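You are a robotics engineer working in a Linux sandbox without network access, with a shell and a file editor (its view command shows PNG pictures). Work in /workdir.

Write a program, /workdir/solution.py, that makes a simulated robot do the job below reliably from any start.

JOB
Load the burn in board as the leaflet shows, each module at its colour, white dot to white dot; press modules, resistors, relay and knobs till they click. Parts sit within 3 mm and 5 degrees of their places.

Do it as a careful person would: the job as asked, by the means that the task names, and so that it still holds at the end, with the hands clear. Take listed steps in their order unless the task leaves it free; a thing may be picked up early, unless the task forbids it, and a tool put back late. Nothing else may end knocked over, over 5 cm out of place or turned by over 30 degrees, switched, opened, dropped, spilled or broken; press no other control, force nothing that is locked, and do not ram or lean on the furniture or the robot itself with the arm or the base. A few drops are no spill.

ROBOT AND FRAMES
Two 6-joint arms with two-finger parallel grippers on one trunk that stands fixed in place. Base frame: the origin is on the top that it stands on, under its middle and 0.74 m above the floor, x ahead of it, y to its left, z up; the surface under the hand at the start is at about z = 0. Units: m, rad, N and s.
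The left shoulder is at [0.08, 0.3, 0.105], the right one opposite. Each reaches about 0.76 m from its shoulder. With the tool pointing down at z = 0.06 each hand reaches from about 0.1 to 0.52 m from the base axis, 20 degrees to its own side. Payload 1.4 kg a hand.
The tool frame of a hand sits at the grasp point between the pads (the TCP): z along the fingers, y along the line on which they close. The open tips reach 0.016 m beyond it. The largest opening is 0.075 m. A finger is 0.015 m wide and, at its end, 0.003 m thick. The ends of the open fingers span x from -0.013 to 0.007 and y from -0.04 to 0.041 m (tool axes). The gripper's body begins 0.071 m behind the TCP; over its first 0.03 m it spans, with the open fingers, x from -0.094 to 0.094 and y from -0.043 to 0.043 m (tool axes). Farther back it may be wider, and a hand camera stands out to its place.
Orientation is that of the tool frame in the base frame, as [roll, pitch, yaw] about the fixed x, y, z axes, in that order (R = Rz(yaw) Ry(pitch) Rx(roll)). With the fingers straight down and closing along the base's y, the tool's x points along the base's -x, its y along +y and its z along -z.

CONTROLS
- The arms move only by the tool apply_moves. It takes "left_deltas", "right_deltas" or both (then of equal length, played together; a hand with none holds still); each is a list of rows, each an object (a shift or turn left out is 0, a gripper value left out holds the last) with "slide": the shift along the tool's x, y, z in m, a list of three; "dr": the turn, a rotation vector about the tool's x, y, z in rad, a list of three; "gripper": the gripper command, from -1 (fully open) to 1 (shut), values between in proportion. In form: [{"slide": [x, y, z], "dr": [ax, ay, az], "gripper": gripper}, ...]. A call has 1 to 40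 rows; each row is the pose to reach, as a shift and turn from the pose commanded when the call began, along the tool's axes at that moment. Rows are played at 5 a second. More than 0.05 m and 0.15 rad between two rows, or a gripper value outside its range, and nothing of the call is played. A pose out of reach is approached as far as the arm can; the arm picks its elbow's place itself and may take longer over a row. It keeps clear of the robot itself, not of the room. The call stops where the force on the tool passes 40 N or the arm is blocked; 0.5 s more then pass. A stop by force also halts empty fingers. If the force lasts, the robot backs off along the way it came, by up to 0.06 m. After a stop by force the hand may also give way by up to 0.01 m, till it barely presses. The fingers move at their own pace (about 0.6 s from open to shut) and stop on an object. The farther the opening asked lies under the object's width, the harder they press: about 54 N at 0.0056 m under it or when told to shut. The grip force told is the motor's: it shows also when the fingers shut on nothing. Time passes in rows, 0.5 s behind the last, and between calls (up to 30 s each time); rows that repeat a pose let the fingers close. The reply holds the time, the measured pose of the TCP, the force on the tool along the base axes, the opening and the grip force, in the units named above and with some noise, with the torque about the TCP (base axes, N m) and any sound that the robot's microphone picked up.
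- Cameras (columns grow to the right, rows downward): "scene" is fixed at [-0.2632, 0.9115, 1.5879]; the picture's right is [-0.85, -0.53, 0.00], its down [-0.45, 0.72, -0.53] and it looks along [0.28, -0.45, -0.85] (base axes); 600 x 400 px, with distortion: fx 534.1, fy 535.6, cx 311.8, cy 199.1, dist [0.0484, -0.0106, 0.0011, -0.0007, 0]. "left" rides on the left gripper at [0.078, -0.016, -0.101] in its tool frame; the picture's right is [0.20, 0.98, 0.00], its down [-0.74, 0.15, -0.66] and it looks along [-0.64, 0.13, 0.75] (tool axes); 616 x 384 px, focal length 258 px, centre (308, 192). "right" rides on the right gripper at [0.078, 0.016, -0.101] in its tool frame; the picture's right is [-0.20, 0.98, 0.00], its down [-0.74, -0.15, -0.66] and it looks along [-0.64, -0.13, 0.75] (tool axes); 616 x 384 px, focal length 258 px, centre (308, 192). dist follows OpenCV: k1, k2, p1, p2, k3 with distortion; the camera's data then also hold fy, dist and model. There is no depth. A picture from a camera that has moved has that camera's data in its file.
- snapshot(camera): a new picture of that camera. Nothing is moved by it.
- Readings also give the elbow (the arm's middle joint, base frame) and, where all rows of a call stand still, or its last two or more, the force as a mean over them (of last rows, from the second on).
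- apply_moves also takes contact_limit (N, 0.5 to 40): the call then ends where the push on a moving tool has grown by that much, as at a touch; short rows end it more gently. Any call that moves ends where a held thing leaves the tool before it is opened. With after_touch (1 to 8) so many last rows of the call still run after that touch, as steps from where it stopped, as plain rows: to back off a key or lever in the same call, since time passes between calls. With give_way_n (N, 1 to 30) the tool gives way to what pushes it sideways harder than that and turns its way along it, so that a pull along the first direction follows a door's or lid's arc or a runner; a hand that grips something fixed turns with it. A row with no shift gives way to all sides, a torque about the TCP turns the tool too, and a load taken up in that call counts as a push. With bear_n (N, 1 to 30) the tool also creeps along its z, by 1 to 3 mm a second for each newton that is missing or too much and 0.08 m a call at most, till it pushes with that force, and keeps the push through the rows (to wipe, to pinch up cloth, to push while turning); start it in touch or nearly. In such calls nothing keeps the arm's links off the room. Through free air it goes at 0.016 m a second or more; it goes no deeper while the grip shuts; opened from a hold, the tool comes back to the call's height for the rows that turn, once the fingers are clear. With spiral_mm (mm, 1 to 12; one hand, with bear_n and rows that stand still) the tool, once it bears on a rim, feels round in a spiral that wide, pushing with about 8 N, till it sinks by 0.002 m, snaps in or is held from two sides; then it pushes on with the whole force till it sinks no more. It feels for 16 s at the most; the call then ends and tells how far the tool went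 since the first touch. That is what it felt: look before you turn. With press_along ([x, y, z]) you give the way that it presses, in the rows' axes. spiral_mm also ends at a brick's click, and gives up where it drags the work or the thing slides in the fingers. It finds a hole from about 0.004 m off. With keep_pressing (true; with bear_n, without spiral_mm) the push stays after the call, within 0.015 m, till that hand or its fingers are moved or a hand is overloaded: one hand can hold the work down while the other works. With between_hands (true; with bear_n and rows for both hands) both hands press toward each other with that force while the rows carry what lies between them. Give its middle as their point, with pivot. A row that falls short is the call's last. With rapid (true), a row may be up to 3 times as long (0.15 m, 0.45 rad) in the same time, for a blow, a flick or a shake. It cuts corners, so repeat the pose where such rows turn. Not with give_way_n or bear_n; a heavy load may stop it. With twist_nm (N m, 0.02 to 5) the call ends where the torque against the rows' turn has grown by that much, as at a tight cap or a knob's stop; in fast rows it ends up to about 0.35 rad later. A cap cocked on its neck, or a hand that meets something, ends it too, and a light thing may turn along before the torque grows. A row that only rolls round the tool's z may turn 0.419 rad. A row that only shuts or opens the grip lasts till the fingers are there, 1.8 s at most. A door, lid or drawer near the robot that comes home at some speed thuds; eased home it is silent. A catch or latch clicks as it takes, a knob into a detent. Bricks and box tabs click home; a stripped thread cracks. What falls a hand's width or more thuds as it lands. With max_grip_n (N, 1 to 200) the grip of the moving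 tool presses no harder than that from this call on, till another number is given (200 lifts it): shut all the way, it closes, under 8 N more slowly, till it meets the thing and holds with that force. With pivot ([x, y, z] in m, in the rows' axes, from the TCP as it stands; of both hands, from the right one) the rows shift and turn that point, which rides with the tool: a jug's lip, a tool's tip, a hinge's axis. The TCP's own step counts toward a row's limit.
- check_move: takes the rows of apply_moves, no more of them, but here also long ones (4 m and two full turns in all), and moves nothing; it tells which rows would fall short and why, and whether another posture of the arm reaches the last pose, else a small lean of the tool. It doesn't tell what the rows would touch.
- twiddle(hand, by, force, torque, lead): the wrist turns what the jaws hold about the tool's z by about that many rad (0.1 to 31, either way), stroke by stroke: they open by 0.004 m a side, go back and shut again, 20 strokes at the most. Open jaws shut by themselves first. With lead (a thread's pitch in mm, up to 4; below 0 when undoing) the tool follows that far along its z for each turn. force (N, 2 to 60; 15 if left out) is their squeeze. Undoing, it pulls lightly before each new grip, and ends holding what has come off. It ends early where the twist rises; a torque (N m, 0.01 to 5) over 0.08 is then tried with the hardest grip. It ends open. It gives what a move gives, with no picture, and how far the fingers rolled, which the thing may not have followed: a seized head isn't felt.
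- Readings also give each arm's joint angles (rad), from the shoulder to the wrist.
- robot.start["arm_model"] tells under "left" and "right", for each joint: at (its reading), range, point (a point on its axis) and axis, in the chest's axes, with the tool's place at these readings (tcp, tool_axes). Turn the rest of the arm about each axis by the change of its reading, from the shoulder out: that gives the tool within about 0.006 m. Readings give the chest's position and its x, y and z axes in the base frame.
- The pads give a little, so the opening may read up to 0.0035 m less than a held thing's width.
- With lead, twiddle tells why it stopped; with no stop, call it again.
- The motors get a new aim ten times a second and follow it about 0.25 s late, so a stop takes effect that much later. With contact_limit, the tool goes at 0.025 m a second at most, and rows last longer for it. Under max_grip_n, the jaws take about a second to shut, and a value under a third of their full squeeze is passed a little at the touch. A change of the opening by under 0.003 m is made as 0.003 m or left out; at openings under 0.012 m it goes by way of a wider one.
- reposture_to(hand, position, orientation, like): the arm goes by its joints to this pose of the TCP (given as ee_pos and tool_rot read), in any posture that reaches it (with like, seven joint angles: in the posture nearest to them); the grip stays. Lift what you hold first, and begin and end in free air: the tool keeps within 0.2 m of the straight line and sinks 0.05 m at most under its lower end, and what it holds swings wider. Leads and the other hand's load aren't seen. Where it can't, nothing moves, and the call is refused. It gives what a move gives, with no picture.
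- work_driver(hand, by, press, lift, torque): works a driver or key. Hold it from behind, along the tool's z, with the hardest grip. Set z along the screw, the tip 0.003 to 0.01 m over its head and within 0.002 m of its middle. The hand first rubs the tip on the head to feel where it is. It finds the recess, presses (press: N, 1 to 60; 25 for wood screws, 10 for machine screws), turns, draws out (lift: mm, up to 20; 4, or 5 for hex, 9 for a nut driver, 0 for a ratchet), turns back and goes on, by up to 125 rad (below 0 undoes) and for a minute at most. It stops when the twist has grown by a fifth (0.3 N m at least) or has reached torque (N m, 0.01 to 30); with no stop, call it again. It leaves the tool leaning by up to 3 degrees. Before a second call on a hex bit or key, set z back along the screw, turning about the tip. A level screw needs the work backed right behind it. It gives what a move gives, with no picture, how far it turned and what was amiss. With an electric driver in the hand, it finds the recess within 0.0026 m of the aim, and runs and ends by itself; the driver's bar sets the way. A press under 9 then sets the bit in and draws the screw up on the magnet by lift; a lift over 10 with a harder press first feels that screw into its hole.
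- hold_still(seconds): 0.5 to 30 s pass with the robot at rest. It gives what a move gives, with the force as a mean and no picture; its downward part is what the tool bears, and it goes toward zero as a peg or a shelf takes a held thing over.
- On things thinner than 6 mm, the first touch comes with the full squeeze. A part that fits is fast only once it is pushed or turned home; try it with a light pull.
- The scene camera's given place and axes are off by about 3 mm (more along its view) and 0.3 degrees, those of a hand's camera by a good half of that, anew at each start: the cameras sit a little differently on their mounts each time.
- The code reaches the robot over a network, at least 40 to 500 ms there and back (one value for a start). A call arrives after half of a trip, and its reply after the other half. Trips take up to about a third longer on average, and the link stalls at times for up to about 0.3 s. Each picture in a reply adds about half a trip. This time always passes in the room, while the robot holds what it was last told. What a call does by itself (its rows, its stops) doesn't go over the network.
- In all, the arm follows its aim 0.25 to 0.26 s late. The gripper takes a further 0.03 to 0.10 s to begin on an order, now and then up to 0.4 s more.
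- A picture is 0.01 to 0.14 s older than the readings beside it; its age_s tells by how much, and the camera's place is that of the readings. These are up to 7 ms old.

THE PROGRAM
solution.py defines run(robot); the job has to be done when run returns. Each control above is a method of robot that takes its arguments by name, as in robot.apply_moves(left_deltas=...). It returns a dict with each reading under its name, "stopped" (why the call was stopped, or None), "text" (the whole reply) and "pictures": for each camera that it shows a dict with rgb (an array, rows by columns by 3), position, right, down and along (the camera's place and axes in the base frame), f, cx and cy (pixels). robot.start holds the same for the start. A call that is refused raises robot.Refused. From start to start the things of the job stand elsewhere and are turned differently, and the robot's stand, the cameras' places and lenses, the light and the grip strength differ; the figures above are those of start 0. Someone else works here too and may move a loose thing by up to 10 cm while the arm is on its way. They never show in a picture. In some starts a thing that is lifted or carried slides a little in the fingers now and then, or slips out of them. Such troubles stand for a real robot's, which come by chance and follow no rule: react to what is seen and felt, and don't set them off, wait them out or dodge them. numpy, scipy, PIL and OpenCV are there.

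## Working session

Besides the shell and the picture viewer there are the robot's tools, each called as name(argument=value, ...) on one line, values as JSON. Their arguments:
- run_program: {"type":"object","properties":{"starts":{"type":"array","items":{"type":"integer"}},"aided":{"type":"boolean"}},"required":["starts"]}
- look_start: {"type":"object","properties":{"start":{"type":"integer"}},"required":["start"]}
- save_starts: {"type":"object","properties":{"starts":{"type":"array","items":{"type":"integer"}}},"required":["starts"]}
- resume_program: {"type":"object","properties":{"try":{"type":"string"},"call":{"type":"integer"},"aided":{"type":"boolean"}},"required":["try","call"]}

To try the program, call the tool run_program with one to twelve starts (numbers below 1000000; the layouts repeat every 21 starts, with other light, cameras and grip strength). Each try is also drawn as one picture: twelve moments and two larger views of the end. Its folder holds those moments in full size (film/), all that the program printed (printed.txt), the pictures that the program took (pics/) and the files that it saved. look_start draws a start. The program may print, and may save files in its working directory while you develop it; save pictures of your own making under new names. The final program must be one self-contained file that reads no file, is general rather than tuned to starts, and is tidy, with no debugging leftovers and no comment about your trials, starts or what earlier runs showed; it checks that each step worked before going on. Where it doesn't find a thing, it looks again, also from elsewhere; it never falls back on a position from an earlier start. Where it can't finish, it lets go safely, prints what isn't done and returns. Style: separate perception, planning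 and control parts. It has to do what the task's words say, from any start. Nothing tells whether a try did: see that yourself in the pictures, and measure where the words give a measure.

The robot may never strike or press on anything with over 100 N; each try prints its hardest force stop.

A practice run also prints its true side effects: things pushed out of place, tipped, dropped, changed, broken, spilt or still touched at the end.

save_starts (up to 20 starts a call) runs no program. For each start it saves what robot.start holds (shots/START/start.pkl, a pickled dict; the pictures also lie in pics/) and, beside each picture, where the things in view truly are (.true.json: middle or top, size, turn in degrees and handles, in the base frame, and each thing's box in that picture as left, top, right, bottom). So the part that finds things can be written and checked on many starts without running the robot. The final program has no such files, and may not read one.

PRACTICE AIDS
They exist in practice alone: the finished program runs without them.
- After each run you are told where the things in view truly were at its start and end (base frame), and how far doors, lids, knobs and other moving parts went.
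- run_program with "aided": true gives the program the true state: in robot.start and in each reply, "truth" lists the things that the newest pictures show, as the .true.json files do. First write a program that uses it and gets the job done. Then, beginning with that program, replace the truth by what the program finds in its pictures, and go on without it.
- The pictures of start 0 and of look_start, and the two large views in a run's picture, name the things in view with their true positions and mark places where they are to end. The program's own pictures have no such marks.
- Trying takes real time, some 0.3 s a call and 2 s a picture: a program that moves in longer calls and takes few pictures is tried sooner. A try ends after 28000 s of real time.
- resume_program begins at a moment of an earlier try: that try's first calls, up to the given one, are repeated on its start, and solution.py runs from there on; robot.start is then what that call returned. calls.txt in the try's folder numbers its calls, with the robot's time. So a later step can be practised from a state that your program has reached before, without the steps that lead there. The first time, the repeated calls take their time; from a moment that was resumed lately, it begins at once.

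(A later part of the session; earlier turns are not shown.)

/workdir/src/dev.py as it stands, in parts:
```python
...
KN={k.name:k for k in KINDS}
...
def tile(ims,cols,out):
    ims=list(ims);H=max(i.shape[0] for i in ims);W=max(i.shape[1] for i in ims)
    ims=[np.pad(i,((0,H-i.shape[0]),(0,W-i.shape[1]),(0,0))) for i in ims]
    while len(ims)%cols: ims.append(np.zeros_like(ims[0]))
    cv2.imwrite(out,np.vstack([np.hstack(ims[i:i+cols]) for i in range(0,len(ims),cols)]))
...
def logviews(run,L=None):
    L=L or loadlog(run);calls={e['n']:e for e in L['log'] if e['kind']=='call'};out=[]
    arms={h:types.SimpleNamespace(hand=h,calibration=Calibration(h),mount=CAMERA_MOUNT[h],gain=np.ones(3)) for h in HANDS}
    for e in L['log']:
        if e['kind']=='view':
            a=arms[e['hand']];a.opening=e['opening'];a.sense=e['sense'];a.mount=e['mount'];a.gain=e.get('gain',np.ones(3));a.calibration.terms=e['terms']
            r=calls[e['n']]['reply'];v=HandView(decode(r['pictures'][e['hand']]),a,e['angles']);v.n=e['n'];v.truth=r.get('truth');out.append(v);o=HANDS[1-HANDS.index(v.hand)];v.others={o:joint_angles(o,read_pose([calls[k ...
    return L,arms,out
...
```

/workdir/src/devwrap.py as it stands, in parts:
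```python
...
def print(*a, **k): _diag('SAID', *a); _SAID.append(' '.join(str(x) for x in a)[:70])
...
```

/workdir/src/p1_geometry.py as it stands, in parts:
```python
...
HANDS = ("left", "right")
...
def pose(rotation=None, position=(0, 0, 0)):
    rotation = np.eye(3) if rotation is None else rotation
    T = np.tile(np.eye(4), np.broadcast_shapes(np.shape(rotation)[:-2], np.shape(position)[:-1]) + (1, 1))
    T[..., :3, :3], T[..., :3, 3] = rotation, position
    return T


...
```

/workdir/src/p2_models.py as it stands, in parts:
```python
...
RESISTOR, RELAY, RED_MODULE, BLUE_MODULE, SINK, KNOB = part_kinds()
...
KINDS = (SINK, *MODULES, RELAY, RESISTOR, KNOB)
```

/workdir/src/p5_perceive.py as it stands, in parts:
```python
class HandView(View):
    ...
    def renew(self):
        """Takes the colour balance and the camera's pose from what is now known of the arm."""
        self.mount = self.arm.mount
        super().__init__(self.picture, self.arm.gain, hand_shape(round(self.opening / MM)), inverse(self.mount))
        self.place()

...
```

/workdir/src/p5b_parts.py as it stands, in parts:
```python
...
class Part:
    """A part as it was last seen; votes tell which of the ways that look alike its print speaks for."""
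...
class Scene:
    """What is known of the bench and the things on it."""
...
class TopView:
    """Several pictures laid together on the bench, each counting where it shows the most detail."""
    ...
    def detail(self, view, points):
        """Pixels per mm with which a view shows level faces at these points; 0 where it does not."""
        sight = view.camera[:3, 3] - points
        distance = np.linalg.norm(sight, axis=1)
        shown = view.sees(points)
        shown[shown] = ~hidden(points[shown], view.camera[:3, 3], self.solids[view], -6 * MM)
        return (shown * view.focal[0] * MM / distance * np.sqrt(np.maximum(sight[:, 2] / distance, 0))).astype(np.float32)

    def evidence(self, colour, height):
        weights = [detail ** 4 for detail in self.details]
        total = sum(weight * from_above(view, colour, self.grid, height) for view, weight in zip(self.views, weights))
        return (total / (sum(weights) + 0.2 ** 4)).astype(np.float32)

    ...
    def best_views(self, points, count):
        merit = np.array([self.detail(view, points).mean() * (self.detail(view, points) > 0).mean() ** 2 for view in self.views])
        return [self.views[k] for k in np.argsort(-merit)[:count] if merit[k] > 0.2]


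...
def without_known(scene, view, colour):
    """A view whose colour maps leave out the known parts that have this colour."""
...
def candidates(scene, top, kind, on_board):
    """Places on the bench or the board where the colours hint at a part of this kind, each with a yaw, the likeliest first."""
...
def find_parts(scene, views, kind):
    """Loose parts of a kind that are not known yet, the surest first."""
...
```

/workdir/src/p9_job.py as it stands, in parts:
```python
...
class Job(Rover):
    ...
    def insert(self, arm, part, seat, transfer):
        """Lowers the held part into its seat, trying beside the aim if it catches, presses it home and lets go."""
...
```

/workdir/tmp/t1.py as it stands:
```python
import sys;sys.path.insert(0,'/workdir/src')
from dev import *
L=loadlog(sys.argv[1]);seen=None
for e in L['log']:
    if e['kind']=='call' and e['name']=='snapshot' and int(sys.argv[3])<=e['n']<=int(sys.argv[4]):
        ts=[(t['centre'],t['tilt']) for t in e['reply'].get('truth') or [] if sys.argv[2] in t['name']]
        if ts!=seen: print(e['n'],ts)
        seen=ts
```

View /workdir/tmp/a.png

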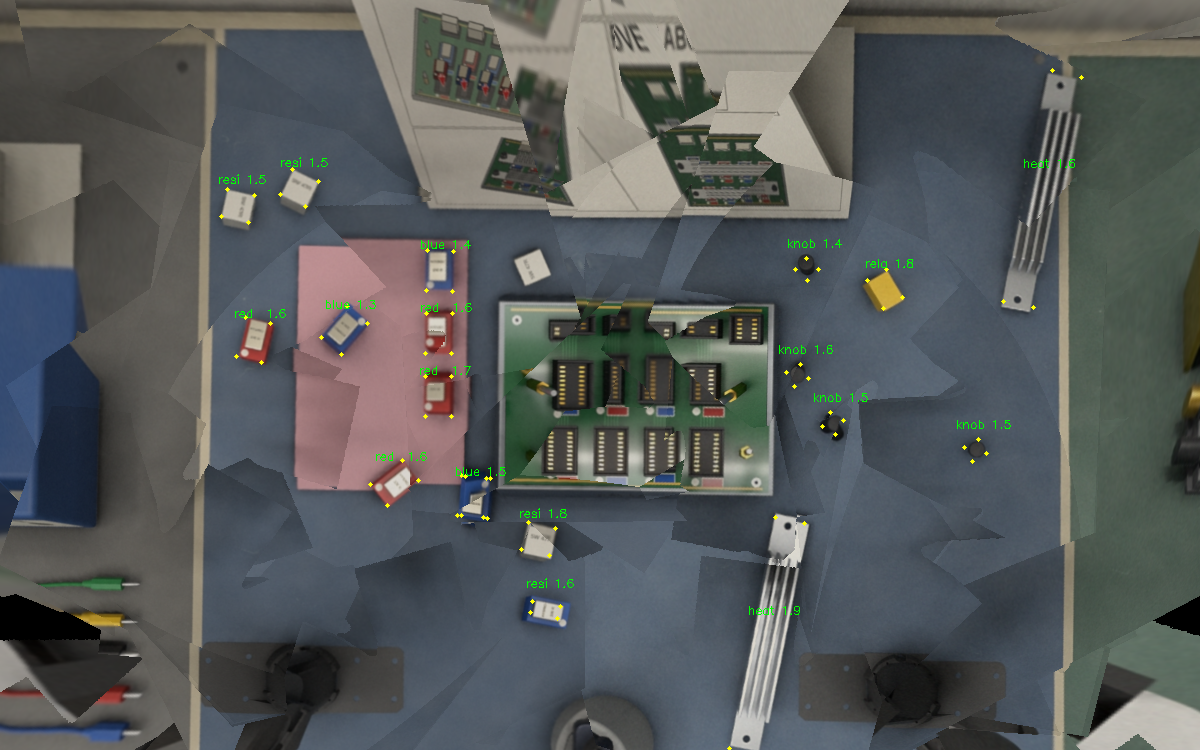

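```bash
cd /workdir && cat > tmp/rs.py <<'EOF'
"rerun the survey's collect offline: rs.py RUN..."
import sys;sys.path.insert(0,'/workdir/src')
from dev import *
def scene_at(L,arms,n=None):
    S=[e for e in L['log'] if e['kind']=='survey'][0] if n is None else [e for e in L['log'] if e['kind'] in('plan','survey') and e['n']<=n][-1]
    sc=Scene(arms);sc.board,sc.leaflet,sc.mat,sc.bench,sc.slack=S['board'],S['leaflet'],S['mat'],S['bench'],0
    for h in HANDS: arms[h].calibration.terms=S['terms'][h]
    if n is not None: sc.surveyed=True;sc.parts=[Part(KN[k],T,m,v,s) for (k,T,m,s),v in zip(S['parts'],S['allvotes'])]
    return sc,S
if __name__=='__main__':
  for run in sys.argv[1:]:
    L,arms,vs=logviews(run);sc,S=scene_at(L,arms);vs=[v for v in vs if v.n<=min(S['n'],50)]
    for v in vs: v.renew()
    for kind in KINDS:
        top=TopView(sc,[without_known(sc,v,kind.colour) for v in vs])
        if kind is BLUE_MODULE: print([p[:2].round(3) for p,_ in candidates(sc,top,kind,False)])
        ps=find_parts(sc,vs,kind);print(kind.name,[(*p.pose[:2,3].round(3).tolist(),round(p.merit,2)) for p in ps]);sc.parts+=[p for p in ps[:kind.count] if p.merit>.8]
EOF
python tmp/rs.py 015_start6; python tmp/t1.py 015_start6 resistor 485 530 | cut -c1-200; sed -n '/^492 /,/^499 /p' runs/015_start6/diag.txt | cut -c1-150
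```

```text
heat sink [(0.114, -0.167, 1.93)]
red module [(0.354, 0.162, 1.68), (0.41, 0.347, 1.65), (0.267, 0.205, 1.62), (0.416, 0.161, 1.6)]
[array([0.472, 0.16 ]), array([0.253, 0.124]), array([0.409, 0.256]), array([ 0.547, -0.233]), array([0.094, 0.301]), array([0.556, 0.16 ]), array([ 0.091, -0.296]), array([0.07 , 0.271]), array([ 0.076, -0.275]), array([0.058, 0.007]), array([0.028, 0.388]), array([ 0.097, -0.521]), array([-0.02 ,  0.415]), array([-0.02 , -0.074]), array([ 0.049, -0.026]), array([0.139, 0.037]), array([ 0.025, -0.395]), array([ 0.544, -0.173]), array([ 0.553, -0.035]), array([0.553, 0.052]), array([0.553, 0.016]), array([ 0.643, -0.248]), array([ 0.004, -0.443])]
blue module [(0.253, 0.126, 1.47), (0.479, 0.16, 1.39), (0.42, 0.256, 1.28)]
relay [(0.461, -0.285, 1.77)]
resistor [(0.211, 0.061, 1.84), (0.14, 0.055, 1.59), (0.562, 0.301, 1.52), (0.544, 0.362, 1.5), (0.483, 0.067, 1.4), (0.46, -0.421, 1.38)]
knob [(0.375, -0.198, 1.56), (0.3, -0.376, 1.54), (0.326, -0.233, 1.52), (0.48, -0.207, 1.4), (0.49, -0.433, 1.03)]
488 [([0.204, 0.064, 0.006], 90), ([0.355, 0.02, 0.035], 90), ([0.418, -0.006, 0.038], 0), ([0.418, 0.042, 0.038], 0)]
494 [([0.333, 0.245, 0.045], 90), ([0.355, 0.02, 0.035], 90), ([0.418, -0.006, 0.038], 0), ([0.418, 0.042, 0.038], 0)]
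499 [([0.308, 0.236, 0.02], 90), ([0.355, 0.02, 0.035], 90), ([0.418, -0.006, 0.038], 0), ([0.418, 0.042, 0.038], 0)]
492  pick resistor left at 0.210 0.060 0.007 tilt 0>0 w28 cost 5.2 final 0 l0.79+0.8
497   down at 0.340 0.240 h0.82+0.6
499 SAID resistor 3: the resistor is not where it was
```

```bash
cd /workdir && cat > tmp/ev.py <<'EOF'
import sys;sys.path.insert(0,'/workdir/src');sys.path.insert(0,'/workdir/tmp')
from rs import *
run=sys.argv[1];L,arms,vs=logviews(run);sc,S=scene_at(L,arms);vs=[v for v in vs if v.n<=50]
for v in vs: v.renew()
top=TopView(sc,vs);e=top.evidence(sys.argv[2],.012)[::-1,::-1];a=cv2.cvtColor(cv2.resize(((e+1)*127).astype(np.uint8),None,fx=1.5,fy=1.5),cv2.COLOR_GRAY2BGR)
P=np.array([[float(sys.argv[3]),float(sys.argv[4]),.01]]);ims=[a]
print([round(float(top.detail(v,P)[0]),2) for v in vs],[arms[h].gain for h in HANDS])
v=top.best_views(P,1)[0];ims.append(cv2.rotate(np.clip(v.rgb[...,::-1],0,255).astype(np.uint8),cv2.ROTATE_180))
ims.append(cv2.rotate(cv2.cvtColor(((v.evidence(sys.argv[2])+1)*127).astype(np.uint8),cv2.COLOR_GRAY2BGR),cv2.ROTATE_180))
tile(ims,2,'/workdir/tmp/a.png')
EOF
python tmp/ev.py 015_start6 blue .139 .055
```

```text
[0.0, 0.0, 0.0, 0.0, 0.0, 0.84, 0.0, 0.0, 0.0, 0.91, 0.0, 0.0, 0.0, 0.0, 0.0, 0.0, 0.0, 0.0, 0.0, 0.0, 0.0, 0.0] [array([0.9091, 0.8824, 0.8571]), array([0.8791, 0.8571, 0.816 ])]
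```

View /workdir/tmp/a.png

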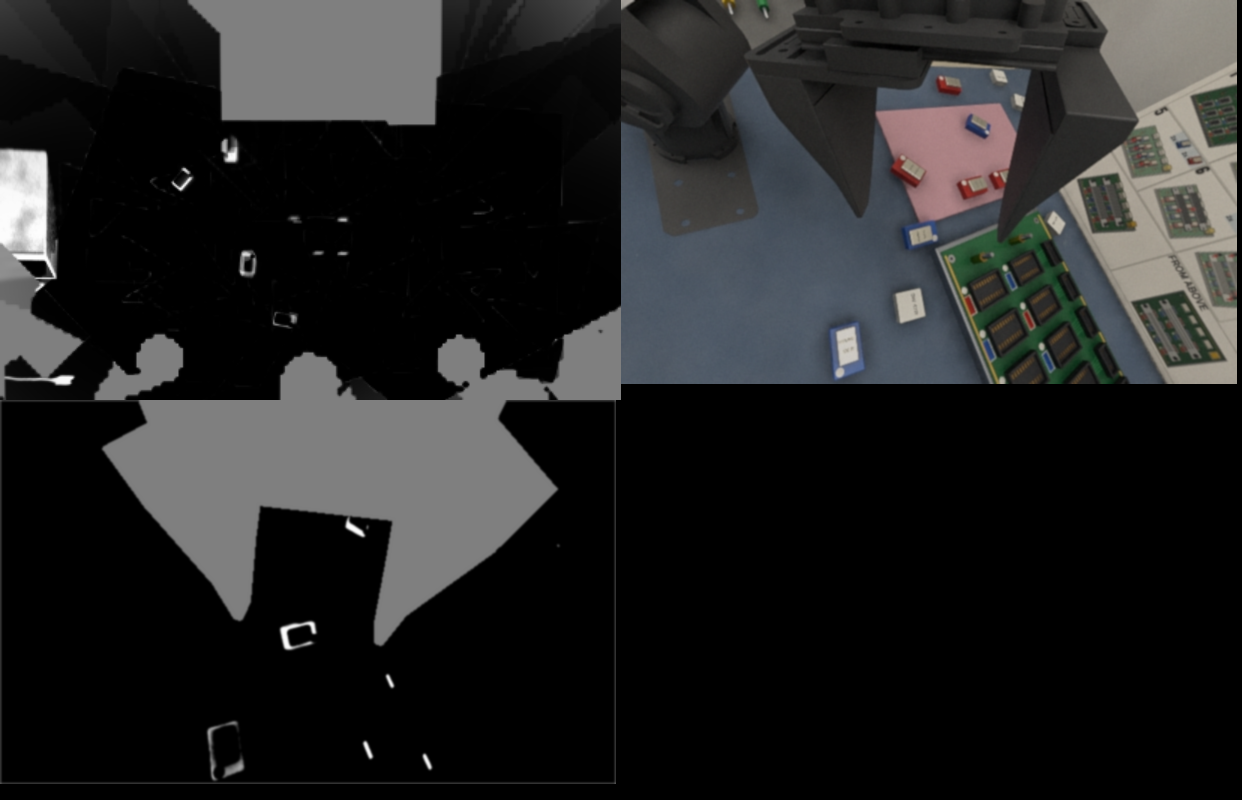

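```bash
cd /workdir; ./mk.sh; wc -l src/*.py; cat mk.sh; ls runs | tail -30
```

```text
   106 src/dev.py
    93 src/devwrap.py
    35 src/exp1.py
    34 src/exp2.py
    27 src/exp3.py
    16 src/exp4.py
    64 src/exp5.py
    27 src/exp6.py
    17 src/exp7.py
    80 src/explib.py
    22 src/fake.py
   281 src/p1_geometry.py
   254 src/p2_models.py
   170 src/p3_kinematics.py
   232 src/p4_vision.py
   117 src/p5_perceive.py
   385 src/p5b_parts.py
   126 src/p6_paths.py
   264 src/p7_grips.py
   206 src/p8_arm.py
   524 src/p9_job.py
  3080 total
#!/bin/bash
# mk.sh [extra main]  -> solution.py with development logging
cd /workdir; cat src/p[0-9]*.py $@ src/devwrap.py > solution.py; python -c "import ast;ast.parse(open('solution.py').read())"
008_start0
008_start5
009_start22
009_start23
009_start24
009_start25
009_start27
009_start29
009_start30
009_start31
010_start28
010_start32
010_start33
010_start34
010_start35
010_start37
010_start38
010_start39
010_start40
011_start0
012_start0
013_start0
013_start24
013_start5
014_start0
014_start1
014_start2
014_start3
015_start4
015_start6
```

```bash
cd /workdir; cat src/p1_geometry.py src/p2_models.py
```

```text
"""Loads the burn in board as its leaflet shows.

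The order is the leaflet's: resistors, relay, back row of modules, front row, heat sinks, knobs.
The file has four parts: geometry and models, perception, planning, control.
"""
import contextlib
import copy
import itertools
import re
from dataclasses import dataclass, field, replace
from functools import lru_cache

import cv2
import numpy as np
from scipy.optimize import least_squares
from scipy.spatial import ConvexHull
from scipy.spatial.transform import Rotation

MM = 1e-3
DEG = np.pi / 180
HANDS = ("left", "right")
SIDE = {"left": 1, "right": -1}
UP = np.array([0.0, 0.0, 1.0])


# ======================================================================================
# Geometry: rigid poses as 4 x 4 matrices
# ======================================================================================

def pose(rotation=None, position=(0, 0, 0)):
    rotation = np.eye(3) if rotation is None else rotation
    T = np.tile(np.eye(4), np.broadcast_shapes(np.shape(rotation)[:-2], np.shape(position)[:-1]) + (1, 1))
    T[..., :3, :3], T[..., :3, 3] = rotation, position
    return T


def shift(x=0.0, y=0.0, z=0.0):
    return pose(None, (x, y, z))


def turn(axis, angle):
    """Poses turned about the x (0), y (1) or z (2) axis; the angle may be an array."""
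    T = np.tile(np.eye(4), np.shape(angle) + (1, 1))
    i, j = (axis + 1) % 3, (axis + 2) % 3
    T[..., i, i] = T[..., j, j] = np.cos(angle)
    T[..., j, i] = np.sin(angle)
    T[..., i, j] = -T[..., j, i]
    return T


def planar(x, y, yaw, z=0.0):
    return shift(x, y, z) @ turn(2, yaw)


def inverse(T):
    back = T[..., :3, :3].swapaxes(-1, -2)
    return pose(back, -(back @ T[..., :3, 3:])[..., 0])


def apply(T, points):
    """Moves points by a pose, or by each of a stack of poses."""
    return np.asarray(points) @ T[..., :3, :3].swapaxes(-1, -2) + (T[:3, 3] if T.ndim == 2 else T[..., None, :3, 3])


def from_vector(v):
    """Pose from a shift and a rotation vector."""
    v = np.array(v, float)
    return pose(Rotation.from_rotvec(v[..., 3:]).as_matrix(), v[..., :3])


def to_vector(T):
    return np.concatenate([T[..., :3, 3], Rotation.from_matrix(T[..., :3, :3]).as_rotvec()], axis=-1)


def between(A, B, share):
    """The pose that lies this share of the way from A to B."""
    return A @ from_vector(np.multiply.outer(share, to_vector(inverse(A) @ B)))


def gap(A, B):
    """Distance and angle between two poses."""
    cosine = ((A[..., :3, :3] * B[..., :3, :3]).sum((-1, -2)) - 1) / 2
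    return np.linalg.norm(A[..., :3, 3] - B[..., :3, 3], axis=-1), np.arccos(np.clip(cosine, -1, 1))


def adjoint(T):
    """Turns a small move given in T's frame into the same move given in the outer frame."""
    R, (x, y, z) = T[:3, :3], T[:3, 3]
    return np.block([[R, np.array([[0, -z, y], [z, 0, -x], [-y, x, 0]]) @ R], [np.zeros((3, 3)), R]])


def spread(*sigmas):
    """Information matrix of independent errors."""
    return np.diag(1 / np.square(sigmas))


def unit(v):
    v = np.asarray(v, float)
    return v / np.maximum(np.linalg.norm(v, axis=-1, keepdims=True), 1e-12)


def heading(v):
    return np.arctan2(v[..., 1], v[..., 0])


def levelled(T):
    """The same pose, tipped until its most upright axis is plumb."""
    k = np.argmax(np.abs(T[2, :3]))
    axis = T[:3, k] * np.sign(T[2, k])
    tip = unit(np.cross(axis, UP)) * np.arccos(np.clip(axis[2], -1, 1))
    return pose(Rotation.from_rotvec(tip).as_matrix() @ T[:3, :3], T[:3, 3])


class Shape:
    """A thing's convex solids, which hide and block, and its edges, which show in pictures.

    An edge sample holds a point, a tangent, the normals of the two faces that meet there, the way
    out of the marked area, the sign of the step in brightness that way (0 if unknown), and whether
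    it lies on a round face, where it shows only as part of the outline.
    """

    PLANES = 10

    def __init__(self, spacing=2 * MM):
        self.spacing = spacing
        self.hulls = []
        self.planes = np.zeros((0, self.PLANES, 4))
        self.edges = np.zeros((0, 17))
        self.patches = {}

    def solid(self, corners):
        corners = np.asarray(corners, float)
        planes = np.unique(ConvexHull(corners).equations.round(6), axis=0)
        planes = planes[np.arange(self.PLANES) % len(planes)]
        self.hulls.append(corners)
        self.planes = np.concatenate([self.planes, planes[None]])

    def line(self, a, b, n1, n2=None, out=None, step=0, smooth=False, count=None):
        a, b = np.asarray(a, float), np.asarray(b, float)
        n2 = n1 if n2 is None else n2
        out = unit(np.add(n1, n2)) if out is None else out
        count = count or max(1, int(np.linalg.norm(b - a) / self.spacing))
        points = a + np.outer((np.arange(count) + 0.5) / count, b - a)
        rest = np.r_[unit(b - a), n1, n2, out, step, smooth]
        self.edges = np.vstack([self.edges, np.hstack([points, np.tile(rest, (count, 1))])])

    def block(self, outline, z0, z1):
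        """An upright solid whose edges are not used."""
        self.solid([(x, y, z) for x, y in outline[::max(1, len(outline) // 8)] for z in (z0, z1)])

    def prism(self, outline, z0, z1, top=True, foot=True, smooth=False, solid=True):
        """An upright prism with its edges, on a counter-clockwise outline."""
        if solid:
            self.block(outline, z0, z1)
        following = np.roll(outline, -1, axis=0)
        normals = unit([(b[1] - a[1], a[0] - b[0], 0) for a, b in zip(outline, following)])
        for k, (a, b) in enumerate(zip(outline, following)):
            if top:
                self.line((*a, z1), (*b, z1), normals[k], UP)
            if foot:
                self.line((*a, z0), (*b, z0), normals[k], -UP)
            self.line((*a, z0), (*a, z1), normals[k], normals[k - 1], smooth=smooth)

    def mark(self, outline, z, step):
        """A flat mark that faces up; step is -1 if it is brighter than what lies around it."""
        outline = np.asarray(outline, float)
        for a, b in zip(outline, np.roll(outline, -1, axis=0)):
            self.line((*a, z), (*b, z), UP, out=unit((b[1] - a[1], a[0] - b[0], 0)), step=step)

    def paint(self, colour, points, normal, area):
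        """Notes that these points of a face have a colour; a negative area says that they lack it."""
        points = np.asarray(points, float)
        rows = np.c_[points, np.broadcast_to(normal, points.shape), np.full(len(points), area)]
        self.patches[colour] = np.vstack([self.patches.get(colour, np.zeros((0, 7))), rows])

    def paint_box(self, colour, low, high, faces="xyz", pitch=3.5 * MM, weight=1.0, spare=None):
        """Paints faces of a box, but not the points for which spare is true."""
        counts = np.maximum(np.round(np.subtract(high, low) / pitch), 1).astype(int)
        steps = np.subtract(high, low) / counts
        ticks = [a + (np.arange(n) + 0.5) * d for a, n, d in zip(low, counts, steps)]
        for axis, sign in itertools.product(range(3), (-1, 1)):
            if "xyz"[axis] in faces or "- +"[sign + 1] + "XYZ"[axis] in faces:
                grid = [[high[k] if sign > 0 else low[k]] if k == axis else ticks[k] for k in range(3)]
                points = np.array(list(itertools.product(*grid)))
                points = points if spare is None else points[~spare(points)]
                self.paint(colour, points, np.eye(3)[axis] * sign, weight * np.prod(np.delete(steps, axis)))

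    def include(self, other, T, with_edges):
        """Takes in another shape that stands at T; what lies under that loses its colour."""
        planes, turned = moved_planes(other.planes, T), np.kron(np.eye(4), T[:3, :3].T)
        for colour, rows in self.patches.items():
            self.patches[colour] = rows[~hidden(rows[:, :3], 10 * UP, planes, -MM)]
        for colour, rows in other.patches.items():
            self.paint(colour, apply(T, rows[:, :3]), rows[:, 3:6] @ T[:3, :3].T, rows[:, 6])
        edges = np.c_[apply(T, other.edges[:, :3]), other.edges[:, 3:15] @ turned, other.edges[:, 15:]]
        self.edges = np.vstack([self.edges, edges]) if with_edges else self.edges
        self.planes = np.concatenate([self.planes, planes])
        self.hulls += [apply(T, corners) for corners in other.hulls]


def circle(x, y, radius, count):
    angles = np.arange(count) * 2 * np.pi / count
    radius = radius * 2 / (1 + np.cos(np.pi / count))
    return np.c_[x + radius * np.cos(angles), y + radius * np.sin(angles)]


def rectangle(x, y, width, depth):
    return np.array([(-1, -1), (1, -1), (1, 1), (-1, 1)]) * (width / 2, depth / 2) + (x, y)


def moved_planes(planes, T):
    normals = planes[..., :3] @ T[:3, :3].T
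    return np.concatenate([normals, planes[..., 3:] - normals @ T[:3, 3:]], axis=-1)


def hidden(points, eye, planes, skin=0.3 * MM):
    """Which points a convex solid hides from the eye."""
    result = np.zeros(len(points), bool)
    for solid in planes:
        at_point = points @ solid[:, :3].T + solid[:, 3] + skin
        at_eye = solid[:, :3] @ eye + solid[:, 3] + skin
        near = np.flatnonzero(~(at_point[:, at_eye > 0] > 0).any(1))
        at_point = at_point[near]
        crossing = at_point / (at_point - at_eye + 1e-12)
        enter = np.where(at_point > 0, crossing, 0).max(1, initial=0)
        leave = np.where(at_eye > 0, crossing, 1).min(1, initial=1)
        result[near[enter < leave]] = True
    return result


class Terrain:
    """How high things stand, on a grid of 1 mm, and the same with everything widened by a margin."""

    CORNER = np.array([-0.15, -0.8])
    CELLS = np.array([1000, 1600])

    def __init__(self, things, ground=None):
        self.heights = np.zeros(self.CELLS, np.float32) if ground is None else ground.heights.copy()
        self.widened = {}
        for shape, T in things:
            self.add(shape, T)

    def add(self, shape, T):
        for corners, planes in zip(shape.hulls, moved_planes(shape.planes, T)):
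            corners = apply(T, corners)
            cells = np.round((corners[:, :2] - self.CORNER) / MM).astype(np.int32)
            low, high = np.clip(cells.min(0), 0, self.CELLS - 1), np.clip(cells.max(0) + 1, 1, self.CELLS)
            inside = np.zeros(high - low, np.uint8)
            cv2.fillConvexPoly(inside, cv2.convexHull(np.ascontiguousarray((cells - low)[:, ::-1], np.int32)), 1)
            x, y = (np.arange(a, b) * MM + origin for a, b, origin in zip(low, high, self.CORNER))
            top = np.full(inside.shape, corners[:, 2].max())
            for a, b, c, d in planes[(planes[:, 2] > 0.1) & (planes[:, 2] < 0.9999)]:
                top = np.minimum(top, -(a * x[:, None] + b * y + d) / c)
            window = self.heights[low[0]:high[0], low[1]:high[1]]
            np.maximum(window, top * inside, out=window, casting="unsafe")

    def height(self, points, margin_mm=0):
        """The greatest height within an even number of millimetres of each point."""
        if margin_mm not in self.widened:
            start = max((m for m in self.widened if m < margin_mm), default=0)
            heights = self.widened.get(start, self.heights)
            for element in (cv2.MORPH_RECT, cv2.MORPH_CROSS):
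                heights = cv2.dilate(heights, cv2.getStructuringElement(element, (3, 3)), iterations=(margin_mm - start) // 2)
            self.widened[margin_mm] = heights
        cells = np.clip(np.nan_to_num((points[..., :2] - self.CORNER) / MM + 0.5), 0, self.CELLS - 1).astype(np.int32)
        return self.widened[margin_mm][cells[..., 0], cells[..., 1]]

    def clears(self, points, beside_mm, above_mm):
        """Whether all points of each set keep these distances from everything."""
        return (points[..., 2] > self.height(points, beside_mm) + above_mm * MM).all(-1)


def surface_points(corners, spacing):
    """Points all over a convex solid, about this far apart."""
    points = [corners]
    for a, b, c in corners[ConvexHull(corners).simplices]:
        n = int(max(np.linalg.norm(b - a), np.linalg.norm(c - a), np.linalg.norm(c - b)) / spacing * 1.5) + 1
        u, v = (np.array(np.triu_indices(n + 1)) / n)[..., None]
        points.append(a + u * (b - a) + (1 - v) * (c - a))
    points = np.vstack(points)
    return points[np.unique(np.round(points / spacing), axis=0, return_index=True)[1]]


# ======================================================================================
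# Models of the things, in millimetres where they are given as plain numbers
# ======================================================================================

BOARD_TOP = 20 * MM
COLUMNS = np.array([-72, -24, 24, 72]) * MM
ROWS = np.array([16, -52]) * MM
RESISTOR_ROW, RELAY_COLUMN, POST_COLUMN = 72 * MM, 114 * MM, 108 * MM
SOCKET_FLOOR, SOCKET_RIM, SOCKET_WALL = 4 * MM, 9 * MM, 3.4 * MM
POST_SHOULDER, PIN_TOP = 21 * MM, 37 * MM
MARK_OFFSET, DOT_OFFSET, PATCH_OFFSET = -28.4 * MM, -10.5 * MM, 6 * MM
FINGER_TIP = 15 * MM
WIDEST = 75 * MM
BENCH_BACK, BENCH_SIDE, MAT_TOP = 0.37, 0.51, 6 * MM
BENCH_COLOUR = np.array([80, 90, 102])


def mm(*values):
    return np.array(values, float) * MM


def board_shape():
    """The empty board: x runs along its rows, y from its front to its back, z is 0 on the green top."""
    board = Shape(6 * MM)
    sockets = [(x, y, *mm(26, 40), 9 * MM, 9, -0.2 * MM) for y in ROWS for x in COLUMNS]
    sockets += [(x, RESISTOR_ROW, *mm(28, 12), 10 * MM, 2, -0.9 * MM) for x in COLUMNS]
    sockets += [(RELAY_COLUMN, RESISTOR_ROW, *mm(22, 22), 7 * MM, 5, 0.4 * MM)]
    x, y = np.mgrid[-129:130:6, -87:92:6].reshape(2, -1) * MM
    face = np.c_[x, y, 0 * x] + np.random.default_rng(0).uniform(-2, 2, (len(x), 3)) * mm(1, 1, 0)
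    black, marked = np.zeros(len(face), bool), np.zeros(len(face), bool)
    for x, y, width, depth, contact_x, contacts, contact_y in sockets:
        outer = np.array([width, depth]) + 2 * SOCKET_WALL
        board.prism(rectangle(x, y, *outer), 0, SOCKET_RIM, solid=False)
        for side in (-1, 1):
            board.block(rectangle(x + side * (outer[0] - 3 * MM) / 2, y, 3 * MM, outer[1]), 0, SOCKET_RIM)
            board.block(rectangle(x, y + side * (outer[1] - 3 * MM) / 2, outer[0], 3 * MM), 0, SOCKET_RIM)
            for step in (np.arange(contacts) - (contacts - 1) / 2) * 4.2 * MM:
                board.mark(rectangle(x + side * contact_x, y + contact_y + step, *mm(4.35, 1.82)), SOCKET_FLOOR, -1)
        black |= (np.abs(face[:, :2] - (x, y)) < outer / 2).all(1)
    for x, y in itertools.product(COLUMNS, ROWS):
        board.mark(circle(x + DOT_OFFSET, y + MARK_OFFSET, 3.73 * MM, 12), 0, -1)
        board.mark(rectangle(x + PATCH_OFFSET, y + MARK_OFFSET, *mm(21.2, 10.6)), 0, -1)
        marked |= (np.abs(face[:, :2] - (x + MM, y + MARK_OFFSET)) < mm(15.5, 5)).all(1)
    for x, y in mm((-120, 80), (120, -80), (-120, -80)):
        board.mark(circle(x, y, 4.6 * MM, 12), 0, -1)
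    for y in mm(90, -86.15):
        board.mark(rectangle(0, y, *mm(252, 2.3)), 0, -1)
    board.prism(rectangle(*mm(0, 1.85, 263.9, 183.8)), -MM, 0, foot=False)
    board.prism(rectangle(*mm(0, 1, 274.9, 188.9)), -BOARD_TOP, -2.9 * MM, foot=False)
    board.spacing = 1.5 * MM
    for x, y in itertools.product((-POST_COLUMN, POST_COLUMN), ROWS):
        board.prism(circle(x, y, 2.95 * MM, 16), *mm(26, 35.5), top=False, foot=False, smooth=True, solid=False)
        board.block(circle(x, y, 5.3 * MM, 8), 0, POST_SHOULDER)
        board.block(circle(x, y, 2.9 * MM, 8), POST_SHOULDER, PIN_TOP - 0.3 * MM)
    board.paint("green", face[~black & ~marked], UP, 36 * MM ** 2)
    board.paint("socket", face[black] + 5 * MM * UP, UP, 36 * MM ** 2)
    return board


@lru_cache(maxsize=None)
def hand_shape(opening_mm):
    """The gripper in its tool frame; its edges are the outline of the fingers as its camera sees them."""
    hand = Shape(2.5 * MM)
    sections = [(14.4, -6, 2.6), (-13, -29, 7.4), (-52, -68, 23.7), (-72, -94, 28)]
    for side in (-1, 1):
        def point(x, out, z):
            return mm(x, side * (opening_mm / 2 + out), z)

        for pair in zip(sections, sections[1:]):
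            hand.solid([point(x, out, z) for z, back, thick in pair for x in (6.6, back) for out in (0, thick)])
        outer = [point(6.43, 2.57, 13.66), point(6.43, 7.37, -12.99), point(6.43, 23.66, -52)]
        inner = [point(6.43, 0, 14.31), point(-5.17, 0, 14.31), point(-20.23, 0.11, -3), point(-44.87, 1.9, -30)]
        for corners, outward in ((outer, side), (inner, -side)):
            for a, b in zip(corners, corners[1:]):
                hand.line(a, b, (1, 0, 0), out=(0, outward, 0), step=1)
    hand.block(rectangle(*mm(-42.5, 0, 103, 86)), -0.12, -0.06)
    return hand


@dataclass
class Lettering:
    """A line of print on a part: its frame, with z out of the face, and its half length and height."""
    text: str
    frame: np.ndarray
    half: np.ndarray


@dataclass(eq=False)
class Kind:
    """A kind of part. Its frame lies at its middle, with the axes of the board once it is in place.

    same_use holds the turns after which it still fits its seat, same_look those that only its print
    tells apart, lies the ways it can lie on the bench; entry is how far it goes into its seat.
    """
    name: str
    colour: str
    half: np.ndarray
    shape: Shape
    count: int
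    same_use: np.ndarray
    same_look: np.ndarray
    lies: np.ndarray
    entry: float
    lettering: Lettering = None


FACES_UP = np.array([np.eye(4), turn(0, -np.pi / 2), turn(1, np.pi / 2), turn(0, np.pi / 2), turn(1, -np.pi / 2), turn(0, np.pi)]).round()


def box_turns(half):
    """The turns that map a box with these half sizes onto itself, the identity first."""
    turns = pose(Rotation.create_group("O").as_matrix().round(), np.zeros(3))
    turns = turns[np.argsort(-np.trace(turns, axis1=1, axis2=2), kind="stable")]
    return turns[np.abs(np.abs(turns[:, :3, :3]) @ half - half).max(1) < 0.5 * MM]


def module_shape(colour):
    shape = Shape(2.5 * MM)
    body, lid, dot = rectangle(*mm(0, 0, 26, 40)), rectangle(*mm(0, 3.58, 16.5, 27.6)), mm(-8.08, -15.43)
    shape.block(body, *mm(-8.5, 3.5))
    shape.prism(body, *mm(-7.4, 3.4), solid=False)
    shape.block(lid, *mm(3.5, 8.3))
    shape.mark(lid, 8.05 * MM, -1)
    shape.mark(circle(*dot, 3.57 * MM, 12), 4.25 * MM, -1)

    def covered(points):
        under_lid = (np.abs(points[:, :2] - mm(0, 3.6)) < mm(9.5, 15)).all(1)
        return (points[:, 2] > 3.4 * MM) & (under_lid | (np.linalg.norm(points[:, :2] - dot, axis=1) < 4 * MM))

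    shape.paint_box(colour, mm(-13, -20, -8.5), mm(13, 20, 3.5), spare=covered)
    shape.paint_box("white", mm(-8.3, -10.2, 3.5), mm(8.3, 17.4, 8.3), "+Z")
    shape.paint("white", np.c_[circle(*dot, 2 * MM, 4), [4.25 * MM] * 4], UP, 20 * MM ** 2)
    return shape


def plain_shape(colour, half):
    shape = Shape(2.5 * MM)
    shape.prism(rectangle(0, 0, *2 * half[:2]), -half[2], half[2])
    shape.paint_box(colour, -half, half)
    return shape


def knob_shape(radius=8 * MM, half=9 * MM):
    shape = Shape(2 * MM)
    shape.block(circle(0, 0, radius, 8), -half, half)
    shape.prism(circle(0, 0, radius - 0.1 * MM, 40), 0.6 * MM - half, half - 0.6 * MM, smooth=True, solid=False)
    ring = np.c_[circle(0, 0, 1, 16), np.zeros(16)]
    for z in np.linspace(-0.8, 0.8, 5) * half:
        shape.paint("black", ring * radius + z * UP, ring, radius * half * np.pi / 20)
    for side, share in itertools.product((-1, 1), (0.5, 0.87)):
        shape.paint("black", ring * radius * share + side * half * UP, side * UP, np.pi * radius ** 2 / 32)
    return shape


def sink_shape():
    shape = Shape(4 * MM)
    plate, top, fin, end, hole = mm(-5.7, 10.5, 79.7, 118, 3.56)
    shape.block(rectangle(0, 0, 2 * end, 30 * MM), -top, plate)
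    for y in mm(-13.6, -4.53, 4.53, 13.6):
        shape.block(rectangle(0, y, 2 * fin, 2.82 * MM), plate, top)
        shape.mark(rectangle(0, y, 2 * fin, 2.82 * MM), top, -1)
        shape.paint_box("white", (-fin, y - 1.4 * MM, plate), (fin, y + 1.4 * MM, top), "+Z", 6 * MM)
    for side in (-1, 1):
        shape.mark(circle(side * POST_COLUMN, 0, hole, 16), plate, 1)
        shape.line((side * end, -15 * MM, plate), (side * end, 15 * MM, plate), UP, out=(side, 0, 0), step=-1, count=12)
        for y in mm(-15, 15):
            shape.line((side * fin, y, plate), (side * end, y, plate), UP, out=(0, np.sign(y), 0), step=-1)
        low, high = sorted([side * (fin + 4 * MM), side * end])
        shape.paint_box("white", (low, -15 * MM, -top), (high, 15 * MM, plate), "+Z", 4 * MM,
                        spare=lambda points: np.hypot(np.abs(points[:, 0]) - POST_COLUMN, points[:, 1]) < hole + MM)
    return shape


def part_kinds():
    single, both_ways, round_about = (turn(2, np.arange(n) * 2 * np.pi / n).round(12) for n in (1, 2, 24))
    resistor, relay, module, knob, sink = mm((14, 6, 14), (11, 11, 16), (13, 20, 8.5), (8, 8, 9), (118, 15, 10.5))
    depth, two_ways = SOCKET_RIM - SOCKET_FLOOR, FACES_UP[:2]
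    return (Kind("resistor", "white", resistor, plain_shape("white", resistor), 4, both_ways, box_turns(resistor), two_ways,
                 depth, Lettering("5W 47R", shift(*mm(0, -6, 4.2)) @ turn(0, np.pi / 2), mm(10.5, 2))),
            Kind("relay", "yellow", relay, plain_shape("yellow", relay), 1, single, box_turns(relay), two_ways,
                 depth, Lettering("RELAY", shift(z=16 * MM), mm(8, 1.85))),
            Kind("red module", "red", module, module_shape("red"), 4, single, single, FACES_UP, depth),
            Kind("blue module", "blue", module, module_shape("blue"), 4, single, single, FACES_UP, depth),
            Kind("heat sink", "white", sink, sink_shape(), 2, both_ways, both_ways, single, PIN_TOP - POST_SHOULDER),
            Kind("knob", "black", knob, knob_shape(), 4, round_about, round_about, two_ways, 11 * MM))


@lru_cache(maxsize=None)
def part_points(kind):
    return np.vstack([surface_points(corners, 6 * MM) for corners in kind.shape.hulls])


def stand_shape():
    """The robot's own mast and bases."""
    shape = Shape()
    shape.block(circle(0.015, 0, 0.055, 8), 0, 0.09)
    shape.block(circle(0.01, 0, 0.035, 8), 0, 0.6)
    for side in (-1, 1):
        shape.block(circle(0.06, 0.3 * side, 0.045, 8), 0, 0.15)
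        shape.block(rectangle(0.06, 0.3 * side, 0.08, 0.205), 0, 0.004)
    return shape


@lru_cache(maxsize=None)
def surroundings_shape(slack=0.0):
    """The wall and the neighbours' gear, from the middle of the bench; slack is how well that is known."""
    shape = Shape()
    shape.block(rectangle(BENCH_BACK + 0.2 - slack, 0, 0.4, 2), 0, 1.0)
    for side in (-1, 1):
        shape.block(rectangle(0, (BENCH_SIDE + 0.25 - slack) * side, 1.2, 0.5), 0, 0.085)
        shape.block(rectangle(0.3 - slack, (BENCH_SIDE + 0.26 - slack) * side, 0.5, 0.5), 0, 0.4)
    return shape


def unseen_shape(slack=0.0):
    """Where parts and the leaflet may stand as long as they have not been found."""
    shape = Shape()
    shape.block(rectangle(0, 0, 1.2, 1.6), 0, 0.06)
    shape.solid([(x - slack, y, z) for y in (-0.32 - slack, 0.32 + slack)
                 for x, z in ((0.16, 0), (0.25, 0.32), (0.5, 0.32), (0.5, 0))])
    return shape


def leaflet_shape():
    """The leaflet on its stand; x runs back from the middle of its lower edge."""
    shape = Shape()
    shape.solid([(x, y, z) for y in mm(-210, 210) for x, z in mm((0, 0), (0, 5), (149, 263), (165, 263), (165, 0))])
    lean, y = np.array([0.5, 0, 0.866]), np.arange(-205, 206, 10)
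    sheet = [(up, across, 1) for up in (4, 12) for across in y]
    sheet += [(up, side * across, sign) for up in (4, 12, 25) for side in (-1, 1)
              for across, sign in ((198, 4), (206, 4), (216, -4), (226, -4))]
    for up, across, weight in sheet:
        shape.paint("white", [mm(0, across, 5) + lean * up * MM], UP, weight)
    for x in (-6, -14):
        shape.paint("white", np.c_[x + 0 * y, y, 0 * y] * MM, UP, -1)
    return shape


def mat_shape():
    shape = Shape()
    shape.block(rectangle(*mm(0, 0, 252, 172)), 0, MAT_TOP)
    x, y = np.mgrid[-140:141:10, -100:101:10].reshape(2, -1)
    inside = (np.abs(x) < 125) & (np.abs(y) < 85)
    for part, weight in ((inside, 1), (~inside, -1)):
        shape.paint("pink", np.c_[x * MM, y * MM, MAT_TOP + 0 * x][part], UP, weight)
    return shape


BOARD, LEAFLET, MAT, STAND = board_shape(), leaflet_shape(), mat_shape(), stand_shape()
RESISTOR, RELAY, RED_MODULE, BLUE_MODULE, SINK, KNOB = part_kinds()
MODULES = (RED_MODULE, BLUE_MODULE)
KINDS = (SINK, *MODULES, RELAY, RESISTOR, KNOB)
```

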